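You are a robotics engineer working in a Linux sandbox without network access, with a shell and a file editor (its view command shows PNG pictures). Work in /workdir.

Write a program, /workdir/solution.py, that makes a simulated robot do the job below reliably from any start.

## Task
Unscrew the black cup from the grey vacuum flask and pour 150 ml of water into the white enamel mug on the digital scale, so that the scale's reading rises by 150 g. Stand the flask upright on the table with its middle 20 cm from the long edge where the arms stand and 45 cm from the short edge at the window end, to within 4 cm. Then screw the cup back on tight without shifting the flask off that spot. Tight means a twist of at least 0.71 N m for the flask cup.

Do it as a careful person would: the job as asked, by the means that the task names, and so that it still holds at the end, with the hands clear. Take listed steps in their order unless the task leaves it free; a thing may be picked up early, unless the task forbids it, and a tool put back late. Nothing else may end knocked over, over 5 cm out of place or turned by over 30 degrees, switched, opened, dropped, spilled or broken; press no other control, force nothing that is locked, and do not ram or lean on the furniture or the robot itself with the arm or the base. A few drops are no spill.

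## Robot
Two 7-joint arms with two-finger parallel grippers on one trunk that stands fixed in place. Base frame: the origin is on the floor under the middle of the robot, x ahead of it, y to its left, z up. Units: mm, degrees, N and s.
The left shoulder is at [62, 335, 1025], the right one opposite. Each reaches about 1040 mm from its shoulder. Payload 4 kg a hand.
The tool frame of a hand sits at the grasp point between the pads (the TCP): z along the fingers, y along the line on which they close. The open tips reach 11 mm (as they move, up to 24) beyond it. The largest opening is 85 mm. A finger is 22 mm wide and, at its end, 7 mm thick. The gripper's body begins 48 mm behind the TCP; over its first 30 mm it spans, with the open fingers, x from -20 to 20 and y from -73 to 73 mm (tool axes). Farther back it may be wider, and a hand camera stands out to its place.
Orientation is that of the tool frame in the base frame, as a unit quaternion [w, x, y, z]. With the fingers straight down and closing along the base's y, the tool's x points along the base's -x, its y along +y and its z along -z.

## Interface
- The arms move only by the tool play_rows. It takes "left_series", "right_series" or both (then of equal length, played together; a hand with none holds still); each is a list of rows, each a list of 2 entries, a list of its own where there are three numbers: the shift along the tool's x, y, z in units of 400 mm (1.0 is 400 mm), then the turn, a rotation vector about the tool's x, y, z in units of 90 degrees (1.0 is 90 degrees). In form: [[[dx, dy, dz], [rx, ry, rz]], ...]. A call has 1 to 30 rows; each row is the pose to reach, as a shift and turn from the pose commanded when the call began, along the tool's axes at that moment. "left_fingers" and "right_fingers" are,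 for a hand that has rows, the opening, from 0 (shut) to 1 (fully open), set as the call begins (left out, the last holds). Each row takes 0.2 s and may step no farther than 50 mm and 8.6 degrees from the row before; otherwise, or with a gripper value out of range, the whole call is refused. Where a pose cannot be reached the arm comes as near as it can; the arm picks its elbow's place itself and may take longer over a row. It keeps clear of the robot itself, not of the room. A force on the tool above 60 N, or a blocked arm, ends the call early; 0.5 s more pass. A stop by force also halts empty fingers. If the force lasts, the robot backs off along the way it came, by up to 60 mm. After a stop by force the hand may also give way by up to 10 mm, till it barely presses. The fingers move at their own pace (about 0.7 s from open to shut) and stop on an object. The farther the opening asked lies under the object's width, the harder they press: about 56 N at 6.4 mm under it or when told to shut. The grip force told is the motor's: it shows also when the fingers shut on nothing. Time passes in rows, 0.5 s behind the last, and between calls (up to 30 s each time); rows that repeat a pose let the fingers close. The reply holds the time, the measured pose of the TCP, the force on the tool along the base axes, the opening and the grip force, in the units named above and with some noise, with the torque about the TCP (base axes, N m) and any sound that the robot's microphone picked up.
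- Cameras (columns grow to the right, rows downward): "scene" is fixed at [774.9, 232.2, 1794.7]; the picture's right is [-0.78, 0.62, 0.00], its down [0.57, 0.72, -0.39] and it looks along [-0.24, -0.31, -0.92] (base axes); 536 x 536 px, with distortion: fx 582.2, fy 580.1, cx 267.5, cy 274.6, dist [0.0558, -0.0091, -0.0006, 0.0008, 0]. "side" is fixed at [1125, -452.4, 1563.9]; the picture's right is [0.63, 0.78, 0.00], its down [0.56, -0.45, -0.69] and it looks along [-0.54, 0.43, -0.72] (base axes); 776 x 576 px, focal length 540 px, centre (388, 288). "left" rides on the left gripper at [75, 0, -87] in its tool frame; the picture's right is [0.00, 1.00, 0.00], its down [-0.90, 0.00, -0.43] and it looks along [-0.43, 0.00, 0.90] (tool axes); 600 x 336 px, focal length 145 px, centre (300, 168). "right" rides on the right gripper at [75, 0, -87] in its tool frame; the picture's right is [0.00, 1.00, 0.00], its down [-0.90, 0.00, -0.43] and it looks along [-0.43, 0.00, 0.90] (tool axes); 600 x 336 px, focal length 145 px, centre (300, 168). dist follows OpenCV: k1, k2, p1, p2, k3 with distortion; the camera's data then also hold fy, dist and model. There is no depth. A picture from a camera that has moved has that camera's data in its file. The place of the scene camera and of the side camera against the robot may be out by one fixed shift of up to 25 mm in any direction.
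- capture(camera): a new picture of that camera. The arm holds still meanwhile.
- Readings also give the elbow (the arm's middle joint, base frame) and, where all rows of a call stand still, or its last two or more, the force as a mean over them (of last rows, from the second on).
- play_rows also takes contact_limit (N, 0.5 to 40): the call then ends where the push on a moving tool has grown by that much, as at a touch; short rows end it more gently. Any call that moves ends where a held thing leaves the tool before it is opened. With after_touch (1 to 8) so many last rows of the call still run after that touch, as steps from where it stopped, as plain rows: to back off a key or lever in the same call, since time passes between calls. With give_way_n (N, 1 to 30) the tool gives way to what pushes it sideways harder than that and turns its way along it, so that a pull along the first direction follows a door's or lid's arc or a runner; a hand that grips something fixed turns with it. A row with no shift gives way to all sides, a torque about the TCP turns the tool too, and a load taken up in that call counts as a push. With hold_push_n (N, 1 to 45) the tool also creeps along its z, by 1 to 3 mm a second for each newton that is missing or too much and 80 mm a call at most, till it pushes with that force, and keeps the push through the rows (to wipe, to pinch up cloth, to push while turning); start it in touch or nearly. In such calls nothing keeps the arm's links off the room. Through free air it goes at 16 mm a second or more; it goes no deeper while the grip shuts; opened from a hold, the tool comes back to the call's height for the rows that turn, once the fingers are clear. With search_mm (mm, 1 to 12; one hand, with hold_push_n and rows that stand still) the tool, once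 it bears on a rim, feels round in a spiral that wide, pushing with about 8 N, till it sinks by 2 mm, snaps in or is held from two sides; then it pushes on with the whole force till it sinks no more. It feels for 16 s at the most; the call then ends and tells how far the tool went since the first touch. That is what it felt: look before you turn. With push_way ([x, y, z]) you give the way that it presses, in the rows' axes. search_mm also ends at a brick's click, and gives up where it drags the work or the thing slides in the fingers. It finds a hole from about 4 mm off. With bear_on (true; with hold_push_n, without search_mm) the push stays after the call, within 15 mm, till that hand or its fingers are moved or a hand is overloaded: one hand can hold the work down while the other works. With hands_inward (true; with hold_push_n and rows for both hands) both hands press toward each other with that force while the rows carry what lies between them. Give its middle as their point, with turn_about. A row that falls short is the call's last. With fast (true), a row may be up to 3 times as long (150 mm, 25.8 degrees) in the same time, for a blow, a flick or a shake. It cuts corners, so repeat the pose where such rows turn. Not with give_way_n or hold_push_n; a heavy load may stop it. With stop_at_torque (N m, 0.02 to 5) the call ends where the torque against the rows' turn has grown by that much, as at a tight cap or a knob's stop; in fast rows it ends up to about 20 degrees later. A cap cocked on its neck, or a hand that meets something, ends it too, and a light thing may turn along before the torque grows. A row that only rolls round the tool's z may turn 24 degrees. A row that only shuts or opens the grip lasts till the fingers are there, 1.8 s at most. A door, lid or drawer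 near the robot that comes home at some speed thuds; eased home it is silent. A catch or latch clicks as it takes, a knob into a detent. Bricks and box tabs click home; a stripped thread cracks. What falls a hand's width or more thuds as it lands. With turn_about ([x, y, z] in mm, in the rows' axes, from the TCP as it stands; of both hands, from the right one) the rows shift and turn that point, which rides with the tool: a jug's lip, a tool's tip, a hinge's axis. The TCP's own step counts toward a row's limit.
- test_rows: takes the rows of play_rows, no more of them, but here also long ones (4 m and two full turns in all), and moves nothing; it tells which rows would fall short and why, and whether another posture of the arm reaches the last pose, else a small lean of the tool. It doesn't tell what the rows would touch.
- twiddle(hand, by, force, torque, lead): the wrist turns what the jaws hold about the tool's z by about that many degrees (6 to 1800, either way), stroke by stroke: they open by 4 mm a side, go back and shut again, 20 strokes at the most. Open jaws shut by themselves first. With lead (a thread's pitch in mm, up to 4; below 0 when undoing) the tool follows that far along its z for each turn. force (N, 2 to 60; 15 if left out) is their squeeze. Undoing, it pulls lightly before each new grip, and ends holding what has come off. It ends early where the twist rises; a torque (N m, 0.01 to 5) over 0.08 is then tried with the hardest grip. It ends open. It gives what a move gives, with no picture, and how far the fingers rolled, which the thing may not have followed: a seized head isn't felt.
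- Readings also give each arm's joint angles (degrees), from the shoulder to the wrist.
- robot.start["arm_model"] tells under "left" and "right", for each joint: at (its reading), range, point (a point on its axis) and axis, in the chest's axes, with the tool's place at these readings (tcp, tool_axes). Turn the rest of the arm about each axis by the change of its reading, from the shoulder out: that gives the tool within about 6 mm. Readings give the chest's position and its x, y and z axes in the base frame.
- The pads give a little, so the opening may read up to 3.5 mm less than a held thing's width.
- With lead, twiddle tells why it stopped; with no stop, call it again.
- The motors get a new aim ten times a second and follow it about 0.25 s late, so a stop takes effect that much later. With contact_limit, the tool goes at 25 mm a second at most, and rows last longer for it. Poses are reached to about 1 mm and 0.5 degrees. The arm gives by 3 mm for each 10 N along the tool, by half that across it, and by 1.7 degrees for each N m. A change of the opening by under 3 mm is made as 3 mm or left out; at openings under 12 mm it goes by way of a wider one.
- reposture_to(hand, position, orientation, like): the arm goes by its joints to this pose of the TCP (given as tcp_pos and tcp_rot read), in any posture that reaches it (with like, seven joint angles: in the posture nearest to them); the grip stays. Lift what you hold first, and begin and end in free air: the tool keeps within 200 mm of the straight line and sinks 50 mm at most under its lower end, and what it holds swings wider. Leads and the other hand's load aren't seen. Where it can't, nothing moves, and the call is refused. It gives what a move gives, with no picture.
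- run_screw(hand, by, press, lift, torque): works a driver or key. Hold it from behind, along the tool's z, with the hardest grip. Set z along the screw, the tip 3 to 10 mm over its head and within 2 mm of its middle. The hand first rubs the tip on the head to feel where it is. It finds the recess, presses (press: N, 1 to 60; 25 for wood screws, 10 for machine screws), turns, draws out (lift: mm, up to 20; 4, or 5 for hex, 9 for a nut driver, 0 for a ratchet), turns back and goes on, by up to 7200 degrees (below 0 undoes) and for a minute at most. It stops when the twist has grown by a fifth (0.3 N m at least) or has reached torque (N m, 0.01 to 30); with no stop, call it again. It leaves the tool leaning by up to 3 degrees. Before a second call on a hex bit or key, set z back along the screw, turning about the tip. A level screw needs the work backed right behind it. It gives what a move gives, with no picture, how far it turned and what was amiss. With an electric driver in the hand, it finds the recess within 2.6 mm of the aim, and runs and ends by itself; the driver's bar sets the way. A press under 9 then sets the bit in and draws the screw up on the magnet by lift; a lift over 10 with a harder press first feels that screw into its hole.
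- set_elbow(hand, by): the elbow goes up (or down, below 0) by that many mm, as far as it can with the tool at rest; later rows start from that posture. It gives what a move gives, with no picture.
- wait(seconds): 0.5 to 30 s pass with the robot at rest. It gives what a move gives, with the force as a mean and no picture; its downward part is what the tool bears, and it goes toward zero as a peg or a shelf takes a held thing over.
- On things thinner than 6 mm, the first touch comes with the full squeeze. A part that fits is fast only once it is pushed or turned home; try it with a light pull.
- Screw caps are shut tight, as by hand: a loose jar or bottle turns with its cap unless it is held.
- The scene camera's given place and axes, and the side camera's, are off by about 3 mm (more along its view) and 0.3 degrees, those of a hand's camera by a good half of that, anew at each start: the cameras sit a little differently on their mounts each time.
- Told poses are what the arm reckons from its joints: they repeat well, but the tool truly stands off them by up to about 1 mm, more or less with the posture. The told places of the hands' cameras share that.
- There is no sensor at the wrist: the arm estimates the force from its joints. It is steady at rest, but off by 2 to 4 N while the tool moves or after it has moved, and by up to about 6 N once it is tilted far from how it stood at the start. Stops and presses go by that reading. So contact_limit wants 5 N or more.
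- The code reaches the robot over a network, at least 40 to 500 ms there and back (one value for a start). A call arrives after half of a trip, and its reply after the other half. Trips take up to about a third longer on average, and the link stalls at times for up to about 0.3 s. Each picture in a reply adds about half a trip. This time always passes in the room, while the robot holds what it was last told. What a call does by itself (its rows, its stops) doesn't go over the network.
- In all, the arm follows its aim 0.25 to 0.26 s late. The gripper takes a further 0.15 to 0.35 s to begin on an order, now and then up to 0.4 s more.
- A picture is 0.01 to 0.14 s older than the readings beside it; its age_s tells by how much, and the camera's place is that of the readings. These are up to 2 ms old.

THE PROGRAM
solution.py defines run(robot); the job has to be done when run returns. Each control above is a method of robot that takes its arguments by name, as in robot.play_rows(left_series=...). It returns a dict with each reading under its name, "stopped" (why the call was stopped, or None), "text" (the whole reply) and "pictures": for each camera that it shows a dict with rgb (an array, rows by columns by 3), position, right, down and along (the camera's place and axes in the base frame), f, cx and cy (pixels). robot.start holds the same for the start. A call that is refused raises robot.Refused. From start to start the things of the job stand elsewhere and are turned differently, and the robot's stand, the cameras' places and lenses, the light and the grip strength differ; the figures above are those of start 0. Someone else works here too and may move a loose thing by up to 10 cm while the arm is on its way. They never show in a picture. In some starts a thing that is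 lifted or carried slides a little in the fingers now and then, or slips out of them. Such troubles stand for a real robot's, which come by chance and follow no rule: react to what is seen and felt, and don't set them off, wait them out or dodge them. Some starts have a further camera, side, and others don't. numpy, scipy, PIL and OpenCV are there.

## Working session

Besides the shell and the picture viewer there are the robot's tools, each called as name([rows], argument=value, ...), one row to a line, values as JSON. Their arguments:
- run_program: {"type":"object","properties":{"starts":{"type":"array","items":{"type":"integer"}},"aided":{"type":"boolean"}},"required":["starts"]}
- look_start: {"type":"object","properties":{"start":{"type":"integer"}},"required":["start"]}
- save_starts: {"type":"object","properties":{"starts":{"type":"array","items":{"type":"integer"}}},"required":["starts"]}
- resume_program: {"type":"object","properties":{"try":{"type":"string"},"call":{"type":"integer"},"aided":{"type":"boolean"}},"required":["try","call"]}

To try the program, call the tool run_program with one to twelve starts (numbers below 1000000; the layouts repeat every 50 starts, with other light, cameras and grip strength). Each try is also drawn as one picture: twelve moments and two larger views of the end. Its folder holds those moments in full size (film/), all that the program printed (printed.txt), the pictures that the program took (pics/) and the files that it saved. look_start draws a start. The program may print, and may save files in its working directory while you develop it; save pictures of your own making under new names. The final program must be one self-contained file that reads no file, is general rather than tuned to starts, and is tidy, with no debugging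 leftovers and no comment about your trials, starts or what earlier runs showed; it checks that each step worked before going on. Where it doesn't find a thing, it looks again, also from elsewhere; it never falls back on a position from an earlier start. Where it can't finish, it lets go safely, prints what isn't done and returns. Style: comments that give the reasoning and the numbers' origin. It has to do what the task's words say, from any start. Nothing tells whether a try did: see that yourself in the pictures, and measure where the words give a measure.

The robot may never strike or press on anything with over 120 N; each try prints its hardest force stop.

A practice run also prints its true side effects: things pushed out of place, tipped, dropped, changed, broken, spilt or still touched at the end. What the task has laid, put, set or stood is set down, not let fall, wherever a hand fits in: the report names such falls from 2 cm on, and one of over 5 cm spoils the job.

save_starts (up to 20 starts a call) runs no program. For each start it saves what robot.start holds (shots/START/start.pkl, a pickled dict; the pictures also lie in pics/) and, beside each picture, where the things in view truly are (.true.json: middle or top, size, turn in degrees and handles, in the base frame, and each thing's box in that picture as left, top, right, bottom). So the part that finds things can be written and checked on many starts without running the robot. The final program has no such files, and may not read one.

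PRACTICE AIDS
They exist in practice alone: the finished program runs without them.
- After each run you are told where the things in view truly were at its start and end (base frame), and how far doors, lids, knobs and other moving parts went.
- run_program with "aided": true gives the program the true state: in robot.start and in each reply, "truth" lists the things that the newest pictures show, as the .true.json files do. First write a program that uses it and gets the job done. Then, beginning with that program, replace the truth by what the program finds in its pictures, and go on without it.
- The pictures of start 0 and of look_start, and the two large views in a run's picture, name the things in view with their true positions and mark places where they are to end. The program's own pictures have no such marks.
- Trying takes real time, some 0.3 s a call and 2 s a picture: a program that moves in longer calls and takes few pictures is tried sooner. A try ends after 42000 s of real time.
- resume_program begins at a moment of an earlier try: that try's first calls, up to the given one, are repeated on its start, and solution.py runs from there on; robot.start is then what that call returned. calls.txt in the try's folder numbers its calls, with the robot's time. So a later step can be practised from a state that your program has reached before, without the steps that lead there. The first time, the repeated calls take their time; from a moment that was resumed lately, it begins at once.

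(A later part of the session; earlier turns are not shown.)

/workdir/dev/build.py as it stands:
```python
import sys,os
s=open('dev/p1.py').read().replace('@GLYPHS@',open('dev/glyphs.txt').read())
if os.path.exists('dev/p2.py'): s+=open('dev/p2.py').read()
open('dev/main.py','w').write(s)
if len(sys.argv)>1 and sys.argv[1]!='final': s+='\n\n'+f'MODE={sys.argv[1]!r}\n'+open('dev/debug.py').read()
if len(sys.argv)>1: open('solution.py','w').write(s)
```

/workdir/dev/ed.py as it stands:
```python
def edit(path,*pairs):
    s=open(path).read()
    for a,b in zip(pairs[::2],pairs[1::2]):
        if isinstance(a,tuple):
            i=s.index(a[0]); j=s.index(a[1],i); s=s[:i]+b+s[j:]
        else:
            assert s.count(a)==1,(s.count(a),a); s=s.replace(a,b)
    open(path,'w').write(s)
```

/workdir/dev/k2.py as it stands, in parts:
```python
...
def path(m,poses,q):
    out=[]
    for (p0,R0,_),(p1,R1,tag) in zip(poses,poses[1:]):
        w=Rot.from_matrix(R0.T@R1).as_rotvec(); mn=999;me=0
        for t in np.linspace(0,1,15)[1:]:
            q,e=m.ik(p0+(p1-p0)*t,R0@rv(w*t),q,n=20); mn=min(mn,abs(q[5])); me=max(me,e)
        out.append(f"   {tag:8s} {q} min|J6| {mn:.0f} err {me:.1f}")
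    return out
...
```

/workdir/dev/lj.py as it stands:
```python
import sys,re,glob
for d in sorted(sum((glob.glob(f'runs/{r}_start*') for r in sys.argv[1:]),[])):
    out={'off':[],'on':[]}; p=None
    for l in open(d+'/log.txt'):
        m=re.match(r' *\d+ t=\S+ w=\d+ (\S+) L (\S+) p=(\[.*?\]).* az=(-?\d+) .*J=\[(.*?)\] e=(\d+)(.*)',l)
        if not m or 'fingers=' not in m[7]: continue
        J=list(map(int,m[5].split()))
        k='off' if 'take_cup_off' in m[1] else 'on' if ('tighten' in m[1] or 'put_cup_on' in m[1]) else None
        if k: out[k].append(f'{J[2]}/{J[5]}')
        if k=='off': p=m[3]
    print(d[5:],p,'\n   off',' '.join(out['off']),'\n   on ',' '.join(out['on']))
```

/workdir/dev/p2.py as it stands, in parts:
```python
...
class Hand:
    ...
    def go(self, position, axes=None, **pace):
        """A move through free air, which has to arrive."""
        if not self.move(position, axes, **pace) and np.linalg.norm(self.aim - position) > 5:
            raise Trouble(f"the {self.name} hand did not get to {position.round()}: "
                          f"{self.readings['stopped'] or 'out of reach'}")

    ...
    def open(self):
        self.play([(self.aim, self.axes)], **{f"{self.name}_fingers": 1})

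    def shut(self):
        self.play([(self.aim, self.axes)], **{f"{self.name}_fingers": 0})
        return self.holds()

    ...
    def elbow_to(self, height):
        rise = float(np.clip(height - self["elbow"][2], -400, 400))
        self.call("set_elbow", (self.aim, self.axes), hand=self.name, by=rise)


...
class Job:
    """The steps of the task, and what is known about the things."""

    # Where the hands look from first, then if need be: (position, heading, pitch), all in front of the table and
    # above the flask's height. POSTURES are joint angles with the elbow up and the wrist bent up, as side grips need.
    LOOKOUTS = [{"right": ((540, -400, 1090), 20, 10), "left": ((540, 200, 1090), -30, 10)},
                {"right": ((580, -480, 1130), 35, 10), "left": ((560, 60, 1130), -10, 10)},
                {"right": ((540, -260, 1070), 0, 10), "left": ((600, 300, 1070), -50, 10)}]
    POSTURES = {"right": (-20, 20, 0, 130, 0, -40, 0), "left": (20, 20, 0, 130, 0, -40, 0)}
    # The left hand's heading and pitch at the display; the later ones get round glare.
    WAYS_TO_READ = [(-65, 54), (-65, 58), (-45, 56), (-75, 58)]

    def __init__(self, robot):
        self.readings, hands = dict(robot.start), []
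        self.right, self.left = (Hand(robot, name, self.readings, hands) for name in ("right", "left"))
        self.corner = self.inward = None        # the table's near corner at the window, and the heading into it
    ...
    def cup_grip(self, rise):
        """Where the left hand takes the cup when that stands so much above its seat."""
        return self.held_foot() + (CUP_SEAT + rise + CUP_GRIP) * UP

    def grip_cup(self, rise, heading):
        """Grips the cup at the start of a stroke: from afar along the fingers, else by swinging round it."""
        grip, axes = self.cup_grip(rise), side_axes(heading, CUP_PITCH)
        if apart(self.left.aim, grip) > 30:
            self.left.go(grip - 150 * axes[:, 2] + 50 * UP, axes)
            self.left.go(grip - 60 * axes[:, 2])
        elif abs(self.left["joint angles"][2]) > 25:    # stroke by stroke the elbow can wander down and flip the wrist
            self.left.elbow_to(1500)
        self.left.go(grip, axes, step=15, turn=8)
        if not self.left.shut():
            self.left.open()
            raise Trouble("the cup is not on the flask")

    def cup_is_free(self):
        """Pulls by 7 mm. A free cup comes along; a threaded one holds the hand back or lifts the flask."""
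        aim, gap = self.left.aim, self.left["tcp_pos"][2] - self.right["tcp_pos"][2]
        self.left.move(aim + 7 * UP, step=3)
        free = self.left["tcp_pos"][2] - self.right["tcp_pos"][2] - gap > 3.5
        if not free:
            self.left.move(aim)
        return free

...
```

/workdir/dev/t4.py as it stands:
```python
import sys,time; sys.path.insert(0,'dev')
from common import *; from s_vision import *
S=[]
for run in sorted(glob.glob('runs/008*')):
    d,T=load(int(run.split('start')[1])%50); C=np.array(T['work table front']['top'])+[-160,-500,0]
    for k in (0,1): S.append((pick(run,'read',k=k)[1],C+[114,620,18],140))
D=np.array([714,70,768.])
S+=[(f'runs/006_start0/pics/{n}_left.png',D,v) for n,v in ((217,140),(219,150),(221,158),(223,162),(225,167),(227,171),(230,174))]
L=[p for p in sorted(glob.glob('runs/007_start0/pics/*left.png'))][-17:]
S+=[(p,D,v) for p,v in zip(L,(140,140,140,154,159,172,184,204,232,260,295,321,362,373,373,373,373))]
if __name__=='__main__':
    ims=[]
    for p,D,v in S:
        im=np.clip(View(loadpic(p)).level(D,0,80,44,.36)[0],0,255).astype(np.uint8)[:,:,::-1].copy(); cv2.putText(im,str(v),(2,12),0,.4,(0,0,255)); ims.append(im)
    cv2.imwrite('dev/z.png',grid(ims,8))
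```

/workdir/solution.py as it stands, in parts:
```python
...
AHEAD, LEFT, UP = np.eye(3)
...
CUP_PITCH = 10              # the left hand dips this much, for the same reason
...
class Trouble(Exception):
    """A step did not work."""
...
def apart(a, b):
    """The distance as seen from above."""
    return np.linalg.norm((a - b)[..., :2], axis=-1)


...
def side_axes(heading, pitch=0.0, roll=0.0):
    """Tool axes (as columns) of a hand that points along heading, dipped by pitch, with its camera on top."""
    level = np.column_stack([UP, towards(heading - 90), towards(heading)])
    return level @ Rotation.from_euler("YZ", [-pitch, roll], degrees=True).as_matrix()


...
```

```bash
cd /workdir && f(){ grep " L " runs/$1/log.txt | sed -E 's/^ *([0-9]+) t=[0-9.]+ w=[0-9]+ ([^ ]+) L ([a-z_]+) p=(\[[^]]*\]).* az=(-?[0-9]+) .*J=(\[[^]]*\]) e=([0-9]+)(.*)/\1 \2 \3 \4 \5 \6 \7 \8/' | grep -v "fingers=" | tr -s ' ' | cut -c1-110; }; f 014_start6 | grep -v cup_is_free | sed -n 14,32p; echo; f 016_start12 | grep -v cup_is_free | sed -n 22,30p; echo; f 016_start16 | head -12; head -30 dev/learn.py
```

```text
45 take_cup_off/grip_cup play [ 819.1 -180. 980. ] -55 [ 13 67 -26 59 66 -25 -33] 1192 
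47 open_flask/take_cup_off play [ 819.2 -179.6 981.7] -5 [ 55 68 23 52 -90 -32 56] 1178 
49 take_cup_off/grip_cup play [ 819.3 -179.3 979.7] -55 [ 15 66 -22 59 66 -27 -35] 1197 
51 open_flask/take_cup_off play [ 818.4 -180. 981.9] -5 [ 70 91 99 53 -60 21 -37] 1008 
55 take_cup_off/grip_cup set_ [ 819.6 -179.4 982.9] -5 [ 61 71 42 52 72 24 -120] 1155 by=400.0 !! left hand ou
56 take_cup_off/grip_cup play [ 818.1 -180.6 981.1] -55 [ 48 100 117 61 -3 -67 -115] 945 
58 open_flask/take_cup_off play [ 818.9 -179.9 982.4] -5 [ 62 72 42 52 72 24 -121] 1153 
62 take_cup_off/grip_cup set_ [ 818.2 -180.1 981.8] -5 [ 54 68 21 52 92 34 -124] 1179 by=346.9000000000001 !! 
63 take_cup_off/grip_cup play [ 819. -179.6 981.9] -55 [ 1 82 -72 58 176 1 -103] 1088 
65 open_flask/take_cup_off play [ 819.3 -179. 983.5] -5 [ 28 81 -65 50 151 67 -99] 1099 
69 take_cup_off/grip_cup set_ [ 819. -180.4 983.8] -5 [ 42 68 -14 51 116 49 -119] 1184 by=400.0 !! left hand o
70 take_cup_off/grip_cup play [ 818.9 -179.7 981.9] -55 [ 1 82 -72 58 173 2 -100] 1089 
72 open_flask/take_cup_off play [ 818.9 -179.4 984.2] -5 [ 28 80 -65 50 150 67 -99] 1100 
74 open_flask/take_cup_off play [ 818.6 -179.8 1018.2] -5 [ 28 78 -65 49 147 67 -96] 1120 
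76 open_flask/take_cup_off play [ 818.3 -179.8 1058.4] -5 [ 28 75 -67 48 145 66 -92] 1139 
77 pour/leave_scale play [ 774.6 129. 1068. ] -50 [-38 70 -78 88 150 -4 -80] 1175 
78 pour/watch_scale play [770.9 111.1 838.3] -65 [ -4 61 -18 62 151 -43 -98] 1233 
177 shut_flask/leave_scale play [ 773.7 130.3 1068. ] -50 [-38 67 -74 88 124 -7 -57] 1192 
178 shut_flask/put_cup_on play [ 773.7 129.9 1062.7] -50 [-38 68 -74 88 125 -7 -56] 1186 

67 take_cup_off/grip_cup play [ 820.3 -130.9 985. ] -55 [ 11 64 -20 64 67 -32 -36] 1214 
69 open_flask/take_cup_off play [ 820. -131.4 985.8] -5 [ 53 63 22 63 -73 -32 41] 1211 
71 open_flask/take_cup_off play [ 820. -131.5 1020.6] -5 [ 53 60 21 63 -77 -31 47] 1232 
73 open_flask/take_cup_off play [ 819.8 -131.1 1060.3] -5 [ 52 57 20 62 -82 -31 55] 1252 
74 pour/leave_scale play [ 774.4 176.7 1068.8] -50 [-44 79 -90 87 44 12 35] 1113 
95 shut_flask/leave_scale play [ 773.4 177.4 1069.3] -50 [-44 79 -90 87 44 12 35] 1113 
96 shut_flask/leave_scale repo [ 773.8 177.4 1068.3] -50 [ 22 55 57 90 52 -92 -63] 1263 
97 shut_flask/put_cup_on play [ 774. 177.4 1062.5] -50 [ 22 55 57 90 52 -92 -63] 1260 
98 shut_flask/put_cup_on play [ 900.8 -104.6 1062.7] -55 [ 29 72 53 38 48 -56 -90] 1154 

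3 survey/look_out repo [ 539.6 200.1 1090.1] -30 [-21 14 -17 144 39 -59 -11] 1433 
7 survey/look_out repo [ 559.9 60.5 1130.2] -10 [ 52 14 6 128 -48 -51 26] 1433 
9 survey/leave_scale play [ 673.5 178.5 1068. ] -50 [ -9 34 3 109 72 -66 -36] 1373 
10 open_flask/survey play [ 703.6 178.4 1067.4] -65 [ 0 36 13 72 119 -70 -84] 1363 
12 watch_scale/view_display play [662.8 178.5 837.3] -65 [ 6 47 13 89 116 -48 -67] 1311 
14 survey/leave_scale play [ 674.7 179.2 1068.8] -50 [-14 34 -3 108 73 -63 -35] 1373 
35 take_cup_off/grip_cup play [ 631.8 -12.3 1054.7] -55 [ 6 35 -10 113 51 -53 -21] 1370 
36 take_cup_off/grip_cup play [683.2 -84.6 988.6] -55 [ 14 48 -10 100 44 -50 -16] 1305 
37 take_cup_off/grip_cup play [ 716.4 -132.9 977.7] -55 [ 17 54 -11 89 43 -45 -18] 1276 
39 open_flask/take_cup_off play [ 716.1 -132.1 978.9] -5 [ 55 55 8 82 -64 -49 35] 1263 
41 take_cup_off/grip_cup play [ 716.6 -132.8 978.5] -55 [ 5 58 -34 89 40 -34 1] 1248 
43 open_flask/take_cup_off play [ 717.2 -132.8 979.6] -5 [ 51 55 0 82 -62 -53 38] 1264 
import sys; sys.path.insert(0,'dev')
from t4 import *
Y=np.array([0,1,0.]);X=np.array([1,0,0.])
S0=S[24:]; V=[View(loadpic(p)) for p,_,_ in S0]; T={}
def cell(v,mid):
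    a=v.level(mid,0,19,25,.25)[0].mean(2); c=a[16:-16,16:-16]; lo,hi=np.percentile(c,[3,90]); return (hi-a)/(hi-lo)
for v,(p,D,n) in zip(V,S0):
    for k,ch in enumerate(str(n)): T.setdefault(ch,[]).append(cell(v,D+1.2*X+(20.8-11.2*k)*Y))
    if n==140 or p.startswith('runs/006'): T.setdefault('g',[]).append(cell(v,D-2.7*X-18.8*Y))
G=[]
for c in '0123456789g':
    g=np.mean(T[c],0); g=g+1.2*(g-cv2.GaussianBlur(g,(0,0),5)); g=1/(1+np.exp(-(g-.55)*14))
    G.append(cv2.resize(g[16:-16,16:-16],(11,17),interpolation=cv2.INTER_AREA))
open('dev/glyphs.txt','w').write('\n'.join(''.join(''.join('.123456789'[int(round(x*9))] for x in g[r]) for g in G) for r in range(17)))
```

```bash
cd /workdir && python3 - <<'EOF'
import sys; sys.path.insert(0,'dev')
from ed import edit
edit('dev/p2.py',
'''{"right": ((540, -260, 1070), 0, 10), "left": ((600, 300, 1070), -50, 10)}]''',
'''{"right": ((590, -330, 1100), 10, 20), "left": ((600, 300, 1090), -50, 15)}]''',
("    def grip_cup(self, rise, heading):","    def cup_is_free(self):"),
'''    def keep_elbow_up(self, outward):
        """Raises the left elbow if it has wandered 25 degrees inward, or more than outward the other way.

        Stroke by stroke it would sink until the wrist flips; but raising it flips a wrist that is nearly straight.
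        """
        swing, bend = np.take(self.left["joint angles"], (2, 5))
        if bend < -20 and not -outward < swing < 25:
            self.left.elbow_to(1500)

    def grip_cup(self, rise, heading):
        """Grips the cup at the start of a stroke: from afar along the fingers, else by swinging round it."""
        grip, axes = self.cup_grip(rise), side_axes(heading, CUP_PITCH)
        if apart(self.left.aim, grip) > 30:
            self.left.go(grip - 150 * axes[:, 2] + 50 * UP, axes)
            self.left.go(grip - 60 * axes[:, 2])
        else:
            self.keep_elbow_up(outward=25)
        self.left.go(grip, axes, step=15, turn=8)
        self.keep_elbow_up(outward=90)      # an elbow that is out now comes back with the stroke
        if not self.left.shut():
            self.left.open()
            raise Trouble("the cup is not on the flask")

''')
EOF
python3 dev/build.py moved && python3 -m py_compile solution.py
```

```text
(no output)
```

run_program(starts=[34,35,36,38,39,6,22,4], aided=true)

```text
start 34: the program ran to its end; ended at 450 s after 242 calls; force stops 0; side effects: none; picture: runs/020_start34/film.png
truly, at the start (base frame, mm): vacuum flask middle [730.0, -147.0, 876.0], turned 99.0 degrees; enamel mug middle [918.0, 55.0, 808.0], turned -90.0 degrees; work table front top [860.0, -50.0, 750.0], turned -90.0 degrees; flask cup middle [730.0, -147.0, 982.0], turned 99.0 degrees
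truly, at the end (base frame, mm): vacuum flask middle [902.0, -101.0, 876.0], turned 41.0 degrees; enamel mug middle [918.0, 55.0, 808.0], turned -90.0 degrees; work table front top [860.0, -50.0, 750.0], turned -90.0 degrees; flask cup middle [902.0, -101.0, 982.0], turned 84.0 degrees; marker pen middle [775.0, -370.0, 759.0], turned -70.0 degrees; digital scale tare button middle [814.0, 15.0, 769.0], slid to -0.0 (shut 0.0, open 2.0); rag middle [939.0, -380.0, 751.0], its own corners [[886.0, -307.0, 751.0], [895.0, -456.0, 751.0], [899.0, -458.0, 753.0], [886.0, -310.0, 753.0]], 53% lying open; pick-up magnet middle [810.0, -480.0, 785.0], turned -90.0 degrees; digital scale middle [900.0, 70.0, 759.0], turned -90.0 degrees; counting tub middle [1100.0, -250.0, 775.0], turned -87.0 degrees; reject tub middle [1100.0, -435.0, 775.0], turned -94.0 degrees
truly, parts that move: digital scale tare button slides from 0 (shut) to 2 (open) mm: -0 at the start, -0 to -0 on the way, -0 at the end
flask belief shifted [-22.9  92.2   0. ]
display belief shifted [-70.   -2.5   0. ]
The scale's reading rose by 150 g.
All done.

start 35: the program ran to its end; ended at 386 s after 242 calls; force stops 0; side effects: none; picture: runs/020_start35/film.png
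truly, at the start (base frame, mm): vacuum flask middle [824.0, -203.0, 876.0], turned -64.0 degrees; enamel mug middle [868.0, 5.0, 808.0], turned -90.0 degrees; work table front top [810.0, -100.0, 750.0], turned -90.0 degrees
truly, at the end (base frame, mm): vacuum flask middle [859.0, -152.0, 876.0], turned -110.0 degrees; enamel mug middle [868.0, 5.0, 808.0], turned -90.0 degrees; work table front top [810.0, -100.0, 750.0], turned -90.0 degrees; flask cup middle [859.0, -152.0, 982.0], turned -59.0 degrees; marker pen middle [725.0, -420.0, 759.0], turned -70.0 degrees; digital scale tare button middle [764.0, -35.0, 769.0], slid to -0.0 (shut 0.0, open 2.0); rag middle [889.0, -430.0, 751.0], its own corners [[836.0, -357.0, 751.0], [845.0, -506.0, 751.0], [849.0, -509.0, 753.0], [836.0, -360.0, 753.0]], 53% lying open; pick-up magnet middle [760.0, -530.0, 785.0], turned -90.0 degrees; digital scale middle [850.0, 20.0, 759.0], turned -90.0 degrees; counting tub middle [1050.0, -300.0, 775.0], turned -87.0 degrees; reject tub middle [1050.0, -485.0, 775.0], turned -94.0 degrees
truly, parts that move: digital scale tare button slides from 0 (shut) to 2 (open) mm: -0 at the start, -0 to -0 on the way, -0 at the end
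flask belief shifted [ 75.  -58.3   0. ]
display belief shifted [-63.6 -29.2   0. ]
The scale's reading rose by 150 g.
All done.

start 36: the program ran to its end; ended at 430 s after 236 calls; force stops 0; side effects: none; picture: runs/020_start36/film.png
truly, at the start (base frame, mm): vacuum flask middle [853.0, -173.0, 876.0], turned -3.0 degrees; enamel mug middle [818.0, 5.0, 808.0], turned -90.0 degrees; work table front top [760.0, -100.0, 750.0], turned -90.0 degrees; digital scale tare button middle [714.0, -35.0, 769.0], slid to -0.0 (shut 0.0, open 2.0)
truly, at the end (base frame, mm): vacuum flask middle [805.0, -149.0, 876.0], turned 15.0 degrees; enamel mug middle [818.0, 5.0, 808.0], turned -90.0 degrees; work table front top [760.0, -100.0, 750.0], turned -90.0 degrees; flask cup middle [805.0, -149.0, 982.0], turned 92.0 degrees; marker pen middle [675.0, -420.0, 759.0], turned -70.0 degrees; digital scale tare button middle [714.0, -35.0, 769.0], slid to -0.0 (shut 0.0, open 2.0); rag middle [839.0, -430.0, 751.0], its own corners [[786.0, -357.0, 751.0], [795.0, -506.0, 751.0], [799.0, -509.0, 753.0], [786.0, -360.0, 753.0]], 53% lying open; pick-up magnet middle [710.0, -530.0, 785.0], turned -90.0 degrees; digital scale middle [800.0, 20.0, 759.0], turned -90.0 degrees; counting tub middle [1000.0, -300.0, 775.0], turned -87.0 degrees; reject tub middle [1000.0, -485.0, 775.0], turned -94.0 degrees
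truly, parts that move: digital scale tare button slides from 0 (shut) to 2 (open) mm: -0 at the start, -0 to -0 on the way, -0 at the end
flask belief shifted [-16.2 -93.6   0. ]
display belief shifted [-67.4 -18.8   0. ]
Could not pour 150 g: it found no way there; nothing moved
Not done: pour 150 g

start 38: the program ran to its end; ended at 422 s after 234 calls; force stops 0; side effects: none; picture: runs/020_start38/film.png
truly, at the start (base frame, mm): vacuum flask middle [887.0, -123.0, 876.0], turned 153.0 degrees; enamel mug middle [918.0, 55.0, 808.0], turned -90.0 degrees; work table front top [860.0, -50.0, 750.0], turned -90.0 degrees
truly, at the end (base frame, mm): vacuum flask middle [909.0, -104.0, 876.0], turned 120.0 degrees; enamel mug middle [918.0, 55.0, 808.0], turned -90.0 degrees; work table front top [860.0, -50.0, 750.0], turned -90.0 degrees; flask cup middle [909.0, -104.0, 982.0], turned 167.0 degrees; marker pen middle [775.0, -370.0, 759.0], turned -70.0 degrees; digital scale tare button middle [814.0, 15.0, 769.0], slid to -0.0 (shut 0.0, open 2.0); rag middle [939.0, -380.0, 751.0], its own corners [[886.0, -307.0, 751.0], [895.0, -456.0, 751.0], [899.0, -459.0, 753.0], [886.0, -310.0, 753.0]], 53% lying open; digital scale middle [900.0, 70.0, 759.0], turned -90.0 degrees; pick-up magnet middle [810.0, -480.0, 785.0], turned -90.0 degrees; counting tub middle [1100.0, -250.0, 775.0], turned -87.0 degrees; reject tub middle [1100.0, -435.0, 775.0], turned -94.0 degrees; heaped strip middle [1032.0, 223.0, 755.0], turned 1.0 degrees; heaped strip middle [1028.0, 235.0, 756.0], turned -38.0 degrees; heaped strip middle [1035.0, 232.0, 751.0], turned -60.0 degrees; heaped strip middle [1031.0, 242.0, 755.0], turned -48.0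 degrees; heaped strip middle [1040.0, 234.0, 753.0], turned -38.0 degrees
truly, parts that move: digital scale tare button slides from 0 (shut) to 2 (open) mm: -0 at the start, -0 to -0 on the way, -0 at the end
flask belief shifted [25.4 91.5  0. ]
display belief shifted [-69.8   5.2   0. ]
The scale's reading rose by 150 g.
All done.

start 39: the program ran to its end; ended at 421 s after 226 calls; force stops 0; side effects: none; picture: runs/020_start39/film.png
truly, at the start (base frame, mm): vacuum flask middle [858.0, -129.0, 876.0], turned 100.0 degrees; enamel mug middle [818.0, 55.0, 808.0], turned -90.0 degrees; work table front top [760.0, -50.0, 750.0], turned -90.0 degrees
truly, at the end (base frame, mm): vacuum flask middle [803.0, -104.0, 876.0], turned 66.0 degrees; enamel mug middle [818.0, 55.0, 808.0], turned -90.0 degrees; work table front top [760.0, -50.0, 750.0], turned -90.0 degrees; flask cup middle [803.0, -104.0, 982.0], turned 98.0 degrees; marker pen middle [675.0, -370.0, 759.0], turned -70.0 degrees; digital scale tare button middle [714.0, 15.0, 769.0], slid to -0.0 (shut 0.0, open 2.0); rag middle [839.0, -380.0, 751.0], its own corners [[786.0, -307.0, 751.0], [795.0, -456.0, 751.0], [799.0, -459.0, 753.0], [786.0, -310.0, 753.0]], 53% lying open; pick-up magnet middle [710.0, -480.0, 785.0], turned -90.0 degrees; digital scale middle [800.0, 70.0, 759.0], turned -90.0 degrees; counting tub middle [1000.0, -250.0, 775.0], turned -87.0 degrees; reject tub middle [1000.0, -435.0, 775.0], turned -94.0 degrees
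truly, parts that move: digital scale tare button slides from 0 (shut) to 2 (open) mm: -0 at the start, -0 to -0 on the way, -0 at the end
flask belief shifted [94.9  3.1  0. ]
display belief shifted [-67.2 -19.5   0. ]
The scale's reading rose by 150 g.
All done.

start 6: the program ran to its end; ended at 434 s after 267 calls; force stops 0; side effects: none; picture: runs/020_start6/film.png
truly, at the start (base frame, mm): vacuum flask middle [739.0, -291.0, 876.0], turned 95.0 degrees; enamel mug middle [918.0, 5.0, 808.0], turned -90.0 degrees; work table front top [860.0, -100.0, 750.0], turned -90.0 degrees; flask cup middle [739.0, -291.0, 982.0], turned 95.0 degrees
truly, at the end (base frame, mm): vacuum flask middle [899.0, -154.0, 876.0], turned 38.0 degrees; enamel mug middle [918.0, 5.0, 808.0], turned -90.0 degrees; work table front top [860.0, -100.0, 750.0], turned -90.0 degrees; flask cup middle [899.0, -154.0, 982.0], turned 73.0 degrees; marker pen middle [775.0, -420.0, 759.0], turned -70.0 degrees; digital scale tare button middle [814.0, -35.0, 769.0], slid to -0.0 (shut 0.0, open 2.0); rag middle [939.0, -430.0, 751.0], its own corners [[886.0, -357.0, 751.0], [895.0, -506.0, 751.0], [899.0, -509.0, 753.0], [886.0, -360.0, 753.0]], 53% lying open; pick-up magnet middle [810.0, -530.0, 785.0], turned -90.0 degrees; digital scale middle [900.0, 20.0, 759.0], turned -90.0 degrees; counting tub middle [1100.0, -300.0, 775.0], turned -87.0 degrees; reject tub middle [1100.0, -485.0, 775.0], turned -94.0 degrees; heaped strip middle [1032.0, 173.0, 755.0], turned 1.0 degrees
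truly, parts that move: digital scale tare button slides from 0 (shut) to 2 (open) mm: -0 at the start, -0 to -0 on the way, -0 at the end
flask belief shifted [-78.4 -53.6   0. ]
display belief shifted [-42.4 -55.7   0. ]
The scale's reading rose by 150 g.
All done.

start 22: the program ran to its end; ended at 397 s after 239 calls; force stops 0; side effects: none; picture: runs/020_start22/film.png
truly, at the start (base frame, mm): vacuum flask middle [951.0, -204.0, 876.0], turned -82.0 degrees; enamel mug middle [918.0, 5.0, 808.0], turned -90.0 degrees; work table front top [860.0, -100.0, 750.0], turned -90.0 degrees
truly, at the end (base frame, mm): vacuum flask middle [903.0, -153.0, 876.0], turned -112.0 degrees; enamel mug middle [918.0, 5.0, 808.0], turned -90.0 degrees; work table front top [860.0, -100.0, 750.0], turned -90.0 degrees; flask cup middle [903.0, -153.0, 982.0], turned -67.0 degrees; marker pen middle [775.0, -420.0, 759.0], turned -70.0 degrees; digital scale tare button middle [814.0, -35.0, 769.0], slid to -0.0 (shut 0.0, open 2.0); rag middle [939.0, -430.0, 751.0], its own corners [[886.0, -357.0, 751.0], [895.0, -506.0, 751.0], [899.0, -509.0, 753.0], [886.0, -360.0, 753.0]], 53% lying open; pick-up magnet middle [810.0, -530.0, 785.0], turned -90.0 degrees; digital scale middle [900.0, 20.0, 759.0], turned -90.0 degrees; counting tub middle [1100.0, -300.0, 775.0], turned -87.0 degrees; reject tub middle [1100.0, -485.0, 775.0], turned -94.0 degrees; heaped strip middle [1032.0, 173.0, 755.0], turned 1.0 degrees
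truly, parts that move: digital scale tare button slides from 0 (shut) to 2 (open) mm: -0 at the start, -0 to -0 on the way, -0 at the end
flask belief shifted [-65.2  69.1   0. ]
display belief shifted [-15.8  68.2   0. ]
The scale's reading rose by 150 g.
All done.

start 4: the program ran to its end; ended at 597 s after 287 calls; force stops 0; side effects: none; picture: runs/020_start4/film.png
truly, at the start (base frame, mm): vacuum flask middle [788.0, -190.0, 876.0], turned 10.0 degrees; enamel mug middle [918.0, 5.0, 808.0], turned -90.0 degrees; work table front top [860.0, -100.0, 750.0], turned -90.0 degrees
truly, at the end (base frame, mm): vacuum flask middle [898.0, -149.0, 876.0], turned -35.0 degrees; enamel mug middle [918.0, 5.0, 808.0], turned -90.0 degrees; work table front top [860.0, -100.0, 750.0], turned -90.0 degrees; flask cup middle [898.0, -149.0, 982.0], turned 17.0 degrees; marker pen middle [775.0, -420.0, 759.0], turned -70.0 degrees; digital scale tare button middle [814.0, -35.0, 769.0], slid to -0.0 (shut 0.0, open 2.0); rag middle [939.0, -430.0, 751.0], its own corners [[886.0, -357.0, 751.0], [895.0, -506.0, 751.0], [899.0, -509.0, 753.0], [886.0, -360.0, 753.0]], 53% lying open; pick-up magnet middle [810.0, -530.0, 785.0], turned -90.0 degrees; digital scale middle [900.0, 20.0, 759.0], turned -90.0 degrees; counting tub middle [1100.0, -300.0, 775.0], turned -87.0 degrees; reject tub middle [1100.0, -485.0, 775.0], turned -94.0 degrees
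truly, parts that move: digital scale tare button slides from 0 (shut) to 2 (open) mm: -0 at the start, -0 to -0 on the way, -0 at the end
flask belief shifted [-72.  62.   0.]
display belief shifted [-49.1 -49.9   0. ]
The scale's reading rose by 150 g.
All done.
```

```bash
cd /workdir && python3 dev/lj.py 020 | cut -c1-170; grep -c survey/look_out runs/020_*/log.txt | xargs; echo; g(){ sed -E 's/^ *([0-9]+) t=[0-9.]+ w=[0-9]+ ([^ ]+) ([LR]) ([a-z_]+) p=(\[[^]]*\]).* az=(-?[0-9]+) .*J=(\[[^]]*\]) e=([0-9]+)(.*)/\1 \2 \3 \4 \5 \6 \7 \8 \9/' | tr -s ' ' | cut -c1-150; }; sed -n '/pour\/leave_scale/,/stand_on_spot/p' runs/020_start36/log.txt | grep -v "READ\|FIND" | g
```

```text
020_start22 [ 817.8 -181.6  982.8] 
   off -11/-32 93/18 21/-46 85/15 15/-43 85/15 17/-44 86/15 14/-43 85/15 17/-44 87/16 16/-44 84/15 16/-44 
   on  49/-48 79/19 23/-42 78/19 24/-42 79/18 24/-42 80/19 26/-43 78/18 25/-43 79/18 26/-43 79/19 25/-42 78/19 38/-20
020_start34 [ 820.8 -128.   983.2] 
   off 24/-52 79/4 18/-50 78/4 21/-51 78/4 19/-50 77/3 21/-51 78/4 20/-50 77/3 4/-44 79/4 24/-52 
   on  46/-56 79/8 16/-46 76/6 21/-48 75/6 21/-48 75/6 19/-47 76/6 22/-48 76/6 24/-48 74/6 25/-49 79/8 34/-22
020_start35 [ 773.5 -182.8  983.4] 
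   off 23/-50 86/13 13/-46 86/13 10/-44 86/13 12/-45 86/13 18/-47 86/12 15/-46 86/12 14/-46 87/13 16/-47 
   on  50/-56 81/13 25/-47 81/13 29/-48 88/15 18/-44 83/13 24/-46 80/13 29/-48 81/13 25/-47 82/13 25/-45 81/13 64/-6
020_start36 [ 723.4 -179.6  982.9] 
   off 20/-52 89/12 9/-48 91/14 12/-49 90/13 9/-48 90/13 13/-49 90/12 10/-48 91/14 15/-50 90/13 12/-49 90/12 24/-53 86/10 14/-50 
   on  51/-62 82/8 13/-47 82/8 13/-47 82/8 14/-47 83/8 25/-52 81/8 30/-54 83/9 12/-46 83/8 13/-46 84/10 39/-29
020_start38 [ 822.7 -132.   982.6] 
   off 24/-52 78/4 21/-50 78/5 16/-48 78/4 20/-50 79/5 20/-50 79/5 19/-50 78/5 15/-48 79/5 18/-49 
   on  45/-56 80/10 17/-45 76/8 22/-47 77/8 21/-47 77/9 24/-47 77/9 25/-48 76/9 24/-48 76/9 23/-47
020_start39 [ 721.  -130.1  982.6] 
   off -11/-44 8/-49 -35/-33 0/-53 -40/-31 0/-54 -41/-31 -1/-54 -42/-30 -1/-53 -42/-30 -2/-54 -42/-30 -2/-54 -43/-29 
   on  7/-47 71/-4 10/-50 71/-4 9/-49 70/-5 8/-49 71/-4 8/-49 71/-4 7/-49 71/-5 8/-49 70/-5 6/-48 76/0 52/-26
020_start4 [ 822.6 -179.1  983.4] 
   off 24/-47 84/15 10/-41 84/15 7/-40 85/15 23/-47 84/14 13/-43 85/15 10/-41 86/15 13/-42 87/16 18/-44 
   on  52/-52 82/16 22/-43 78/16 24/-44 80/16 24/-44 81/17 24/-43 80/16 24/-43 77/16 26/-44 82/16 22/-43 80/17 24/-42 80/19 63/-2
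020_start6 [ 824.  -178.1  983.2] 
   off -11/-32 94/18 15/-43 85/15 21/-46 84/15 6/-39 86/16 10/-41 85/15 12/-42 86/15 13/-42 85/15 10/-41 
   on  52/-50 80/18 21/-42 79/18 25/-43 80/18 24/-43 79/18 24/-43 79/18 26/-43 84/19 19/-42 82/18 26/-43 80/20 37/-21
runs/020_start22/log.txt:4 runs/020_start34/log.txt:6 runs/020_start35/log.txt:6 runs/020_start36/log.txt:6 runs/020_start38/log.txt:6 runs/020_start39/log.txt:4 runs/020_start4/log.txt:6 runs/020_start6/log.txt:4

121 pour/leave_scale L play [ 608.8 111.3 1067.8] -50 [ 46 52 77 124 51 -107 -55] 1282 
122 watch_scale/view_display L play [598.1 110.2 837.7] -65 [ 48 65 75 104 79 -88 -60] 1195 
 LOCK_ON -> 0.13528466 (array([648.6, 1.5, 768. ]), 1, 1.0, 777)
124 watch_scale/view_display L play [ 548.1 217.8 1023.4] -65 [ 45 43 90 98 107 -97 -65] 1326 
126 watch_scale/view_display L play [658.9 129.9 839.5] -65 [ 41 65 72 89 85 -84 -69] 1195 
 LOCK_ON -> 0.93445426 (array([715.9, 20.8, 768. ]), 1, 1.0, 140)
 WEIGH -> 140.0 
131 carry_flask/hang_over R play [ 723.6 -181. 887.4] 45 [-22 69 -20 101 62 -69 -1] 1178 
 CHECK_HOLD -> False (array([-138.6, 0.2, -3.1]), array([57.3, -0. , 0.3]))
133 carry_flask/stand_flask R play [ 723.2 -181. 887.5] 45 [-22 69 -20 101 62 -69 0] 1178 
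134 carry_flask/stand_flask R play [ 723.4 -181. 887.6] 45 [-22 69 -20 101 62 -69 0] 1178 right_fingers=1
135 carry_flask/grip_flask R play [ 720.5 -182.6 864.7] 45 [-22 72 -19 100 62 -70 1] 1157 
137 carry_flask/grip_flask R play [ 721.7 -183. 865.3] 45 [-22 72 -19 100 62 -70 1] 1157 
138 carry_flask/grip_flask R play [ 721.6 -183.1 865.1] 45 [-22 72 -19 100 62 -70 1] 1157 right_fingers=0
139 carry_flask/hang_over R play [ 722. -183.2 884.8] 45 [-23 69 -20 101 62 -69 0] 1176 
 CHECK_HOLD -> True (array([-115., -0., -0.]), array([57.3, 0. , 0. ]))
141 carry_flask/hang_over R play [ 723.3 -180.8 885.9] -10 [ 1 77 -41 108 -18 -105 37] 1122 
 CHECK_HOLD -> True (array([-115., -0., -0.]), array([57.3, 0. , 0. ]))
143 pour/brace R repo [ 723.2 -180.6 885. ] -10 [ 6 73 -33 108 -24 -102 30] 1150 
144 pour/brace R repo [ 722.9 -180.6 886. ] -10 [ 12 70 -24 109 -29 -98 22] 1173 
145 pour/brace R repo [ 723.1 -180.1 885.2] -10 [ 19 67 -15 109 -34 -94 14] 1188 
146 pour/brace R repo [ 723.1 -180.1 885.5] -10 [ 26 66 -6 109 -38 -89 7] 1197 
147 pour/brace R repo [ 723.4 -179.9 885.7] -10 [ 32 66 4 109 -41 -84 1] 1199 
148 pour/brace R repo [ 722.7 -181. 884.7] -10 [ 39 66 13 110 -43 -78 -5] 1193 
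149 pour/brace R repo [ 723.4 -180.1 884.9] -10 [ 45 68 21 110 -45 -73 -10] 1183 
150 pour/brace R repo [ 722.5 -180.9 885.2] -10 [ 50 70 29 110 -46 -68 -16] 1169 
151 carry_flask/hang_over R play [ 722.7 -180.7 885.2] -10 [ 50 70 29 110 -46 -68 -16] 1169 
 CHECK_HOLD -> True (array([-115., -0., -0.]), array([57.3, 0. , 0. ]))
153 carry_flask/hang_over R play [ 803.1 -151.7 885.4] -10 [ 46 72 30 93 -49 -58 -6] 1153 
 CHECK_HOLD -> True (array([-115., -0., -0.]), array([57.3, 0. , 0. ]))
155 stand_on_spot/stand_flask R play [ 803.3 -150.4 865.6] -10 [ 46 74 29 91 -50 -59 -6] 1134 
```

```bash
cd /workdir && g(){ sed -E 's/^ *([0-9]+) t=([0-9.]+) w=[0-9]+ ([^ ]+) ([LR]) ([a-z_]+) p=(\[[^]]*\]).* az=(-?[0-9]+) .*J=(\[[^]]*\]) e=([0-9]+.*)/\1 \2 \3 \4 \5 \6 \7 \8 \9/' | tr -s ' ' | cut -c1-150; }; grep -E "^ *[0-9]+ t=" runs/020_start4/log.txt | awk '{k=$4; if(k!=p){printf "%s:%s:%s  ",$1,$2,k}; p=k}' | sed 's/[a-z_]*\///g' | fold -w 220; echo; sed -n '/SURVEY/,/carry_flask/p' runs/020_start22/log.txt | g
```

```text
1:t=9.8:look_out  13:t=52.5:leave_scale  14:t=54.8:survey  16:t=59.0:view_display  18:t=63.0:leave_scale  19:t=65.7:grip_flask  34:t=91.6:hang_over  38:t=97.9:stand_flask  40:t=102.0:grip_flask  44:t=109.0:grip_cup  48:t
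=118.1:take_cup_off  50:t=123.2:grip_cup  51:t=125.2:keep_elbow_up  52:t=127.5:grip_cup  53:t=130.5:take_cup_off  55:t=134.8:grip_cup  56:t=136.9:keep_elbow_up  57:t=139.0:grip_cup  58:t=142.0:take_cup_off  60:t=147.0:gr
ip_cup  62:t=152.4:take_cup_off  64:t=157.2:grip_cup  65:t=159.1:keep_elbow_up  66:t=161.6:grip_cup  67:t=164.6:take_cup_off  68:t=166.3:cup_is_free  70:t=169.9:take_cup_off  71:t=172.9:grip_cup  72:t=174.8:keep_elbow_up
  73:t=177.1:grip_cup  74:t=180.1:take_cup_off  75:t=181.8:cup_is_free  77:t=185.8:take_cup_off  78:t=188.5:grip_cup  79:t=190.3:keep_elbow_up  80:t=192.7:grip_cup  81:t=195.6:take_cup_off  82:t=197.4:cup_is_free  84:t=2
01.0:take_cup_off  85:t=203.8:grip_cup  86:t=205.5:keep_elbow_up  87:t=207.9:grip_cup  88:t=210.8:take_cup_off  89:t=212.4:cup_is_free  90:t=214.2:take_cup_off  95:t=225.6:leave_scale  96:t=229.1:view_display  105:t=243.
9:hang_over  109:t=251.5:brace  119:t=268.2:hang_over  124:t=274.9:pour  125:t=276.7:tilt_to  127:t=284.1:brace  128:t=286.6:tilt_to  129:t=288.5:brace  138:t=305.4:tilt_to  139:t=307.5:pour  140:t=308.7:tilt_to  141:t=3
10.9:pour  142:t=312.4:tilt_to  143:t=314.5:pour  144:t=316.5:tilt_to  145:t=318.6:pour  146:t=319.8:tilt_to  147:t=322.0:pour  148:t=323.4:tilt_to  149:t=325.4:pour  150:t=326.7:tilt_to  151:t=328.9:pour  152:t=330.2:ti
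lt_to  153:t=332.2:pour  154:t=333.5:tilt_to  155:t=335.6:pour  156:t=336.8:tilt_to  157:t=338.8:pour  158:t=340.0:tilt_to  159:t=342.0:pour  160:t=343.3:tilt_to  161:t=345.5:pour  166:t=350.5:tilt_to  169:t=355.1:brace 
 170:t=357.0:tilt_to  171:t=358.8:brace  172:t=360.8:tilt_to  173:t=362.0:hang_over  177:t=367.6:stand_flask  179:t=371.9:stand_on_spot  181:t=376.6:sight  183:t=381.1:leave_scale  184:t=382.4:put_cup_on  186:t=387.2:sig
ht  190:t=396.5:lower_cup  219:t=443.2:put_cup_on  221:t=447.7:sight  225:t=456.6:lower_cup  228:t=463.8:put_cup_on  229:t=466.1:grip_flask  237:t=479.9:keep_elbow_up  238:t=482.8:grip_cup  240:t=488.1:tighten  242:t=493
.7:grip_cup  244:t=498.7:tighten  246:t=503.6:grip_cup  248:t=508.9:tighten  250:t=513.5:grip_cup  252:t=519.2:tighten  254:t=525.0:grip_cup  256:t=530.3:tighten  258:t=536.0:grip_cup  260:t=541.2:tighten  262:t=544.6:ke
ep_elbow_up  263:t=548.0:grip_cup  265:t=553.5:tighten  267:t=559.1:grip_cup  269:t=564.1:tighten  274:t=573.5:grip_cup  276:t=577.3:tighten  282:t=586.2:let_go  284:t=590.2:stand_flask  286:t=595.6:let_go  
 SURVEY -> None (array([ 702. , -600.5, 750. ]), 0, array([ 951.8, -203.4, 750. ]), array([916.1, 20.2, 768. ]))
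15 48.1 open_flask/grip_flask R play [ 737.2 -215.5 944.9] 29 [ 5 58 13 114 31 -88 -15] 1249
 FIND16 grip_flask/find_flask shut [ 957.3 -201. 750. ] tilt=0.0 s=0.64 err=[6.3 3. 0.5] truetilt=0
17 50.5 open_flask/grip_flask R play [ 736.7 -215.4 969.9] 29 [ 5 54 14 114 32 -85 -16] 1272
 FIND19 grip_flask/find_flask shut [ 951.5 -202.2 750. ] tilt=0.0 s=0.61 err=[0.5 1.8 0.5] truetilt=0
20 54.4 open_flask/grip_flask R play [ 802.4 -283.7 944.7] 29 [ -2 61 16 98 38 -82 -24] 1229
 FIND21 grip_flask/find_flask shut [ 955.9 -199.3 750. ] tilt=0.0 s=0.71 err=[4.9 4.7 0.5] truetilt=0
22 57.2 open_flask/grip_flask R play [ 867.8 -246.8 894.2] 29 [ 0 70 13 83 33 -74 -25] 1168
 FIND23 grip_flask/find_flask shut [ 953.9 -200.5 750. ] tilt=0.0 s=0.60 err=[2.9 3.5 0.5] truetilt=0
24 59.9 open_flask/grip_flask R play [ 905.5 -226.7 865.3] 29 [ 2 76 13 72 31 -68 -27] 1126
 FIND25 grip_flask/find_flask shut [ 950.6 -202.1 750. ] tilt=0.0 s=0.62 err=[-0.4 1.9 0.5] truetilt=0
26 61.8 open_flask/grip_flask R play [ 950.3 -201.9 864.6] 29 [ 4 80 12 60 31 -60 -31] 1099
 FIND27 grip_flask/find_flask shut [ 950.2 -201.7 750. ] tilt=0.0 s=0.55 err=[-0.8 2.3 0.5] truetilt=0
28 63.0 open_flask/grip_flask R play [ 950.4 -202.1 865. ] 29 [ 4 80 12 60 31 -60 -31] 1100
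29 64.9 open_flask/grip_flask R play [ 950.2 -202.4 865.1] 29 [ 4 80 12 60 31 -60 -31] 1100 right_fingers=0
30 65.8 carry_flask/hang_over R play [ 949.1 -201.2 865. ] 29 [ 4 79 12 61 31 -60 -30] 1102
```

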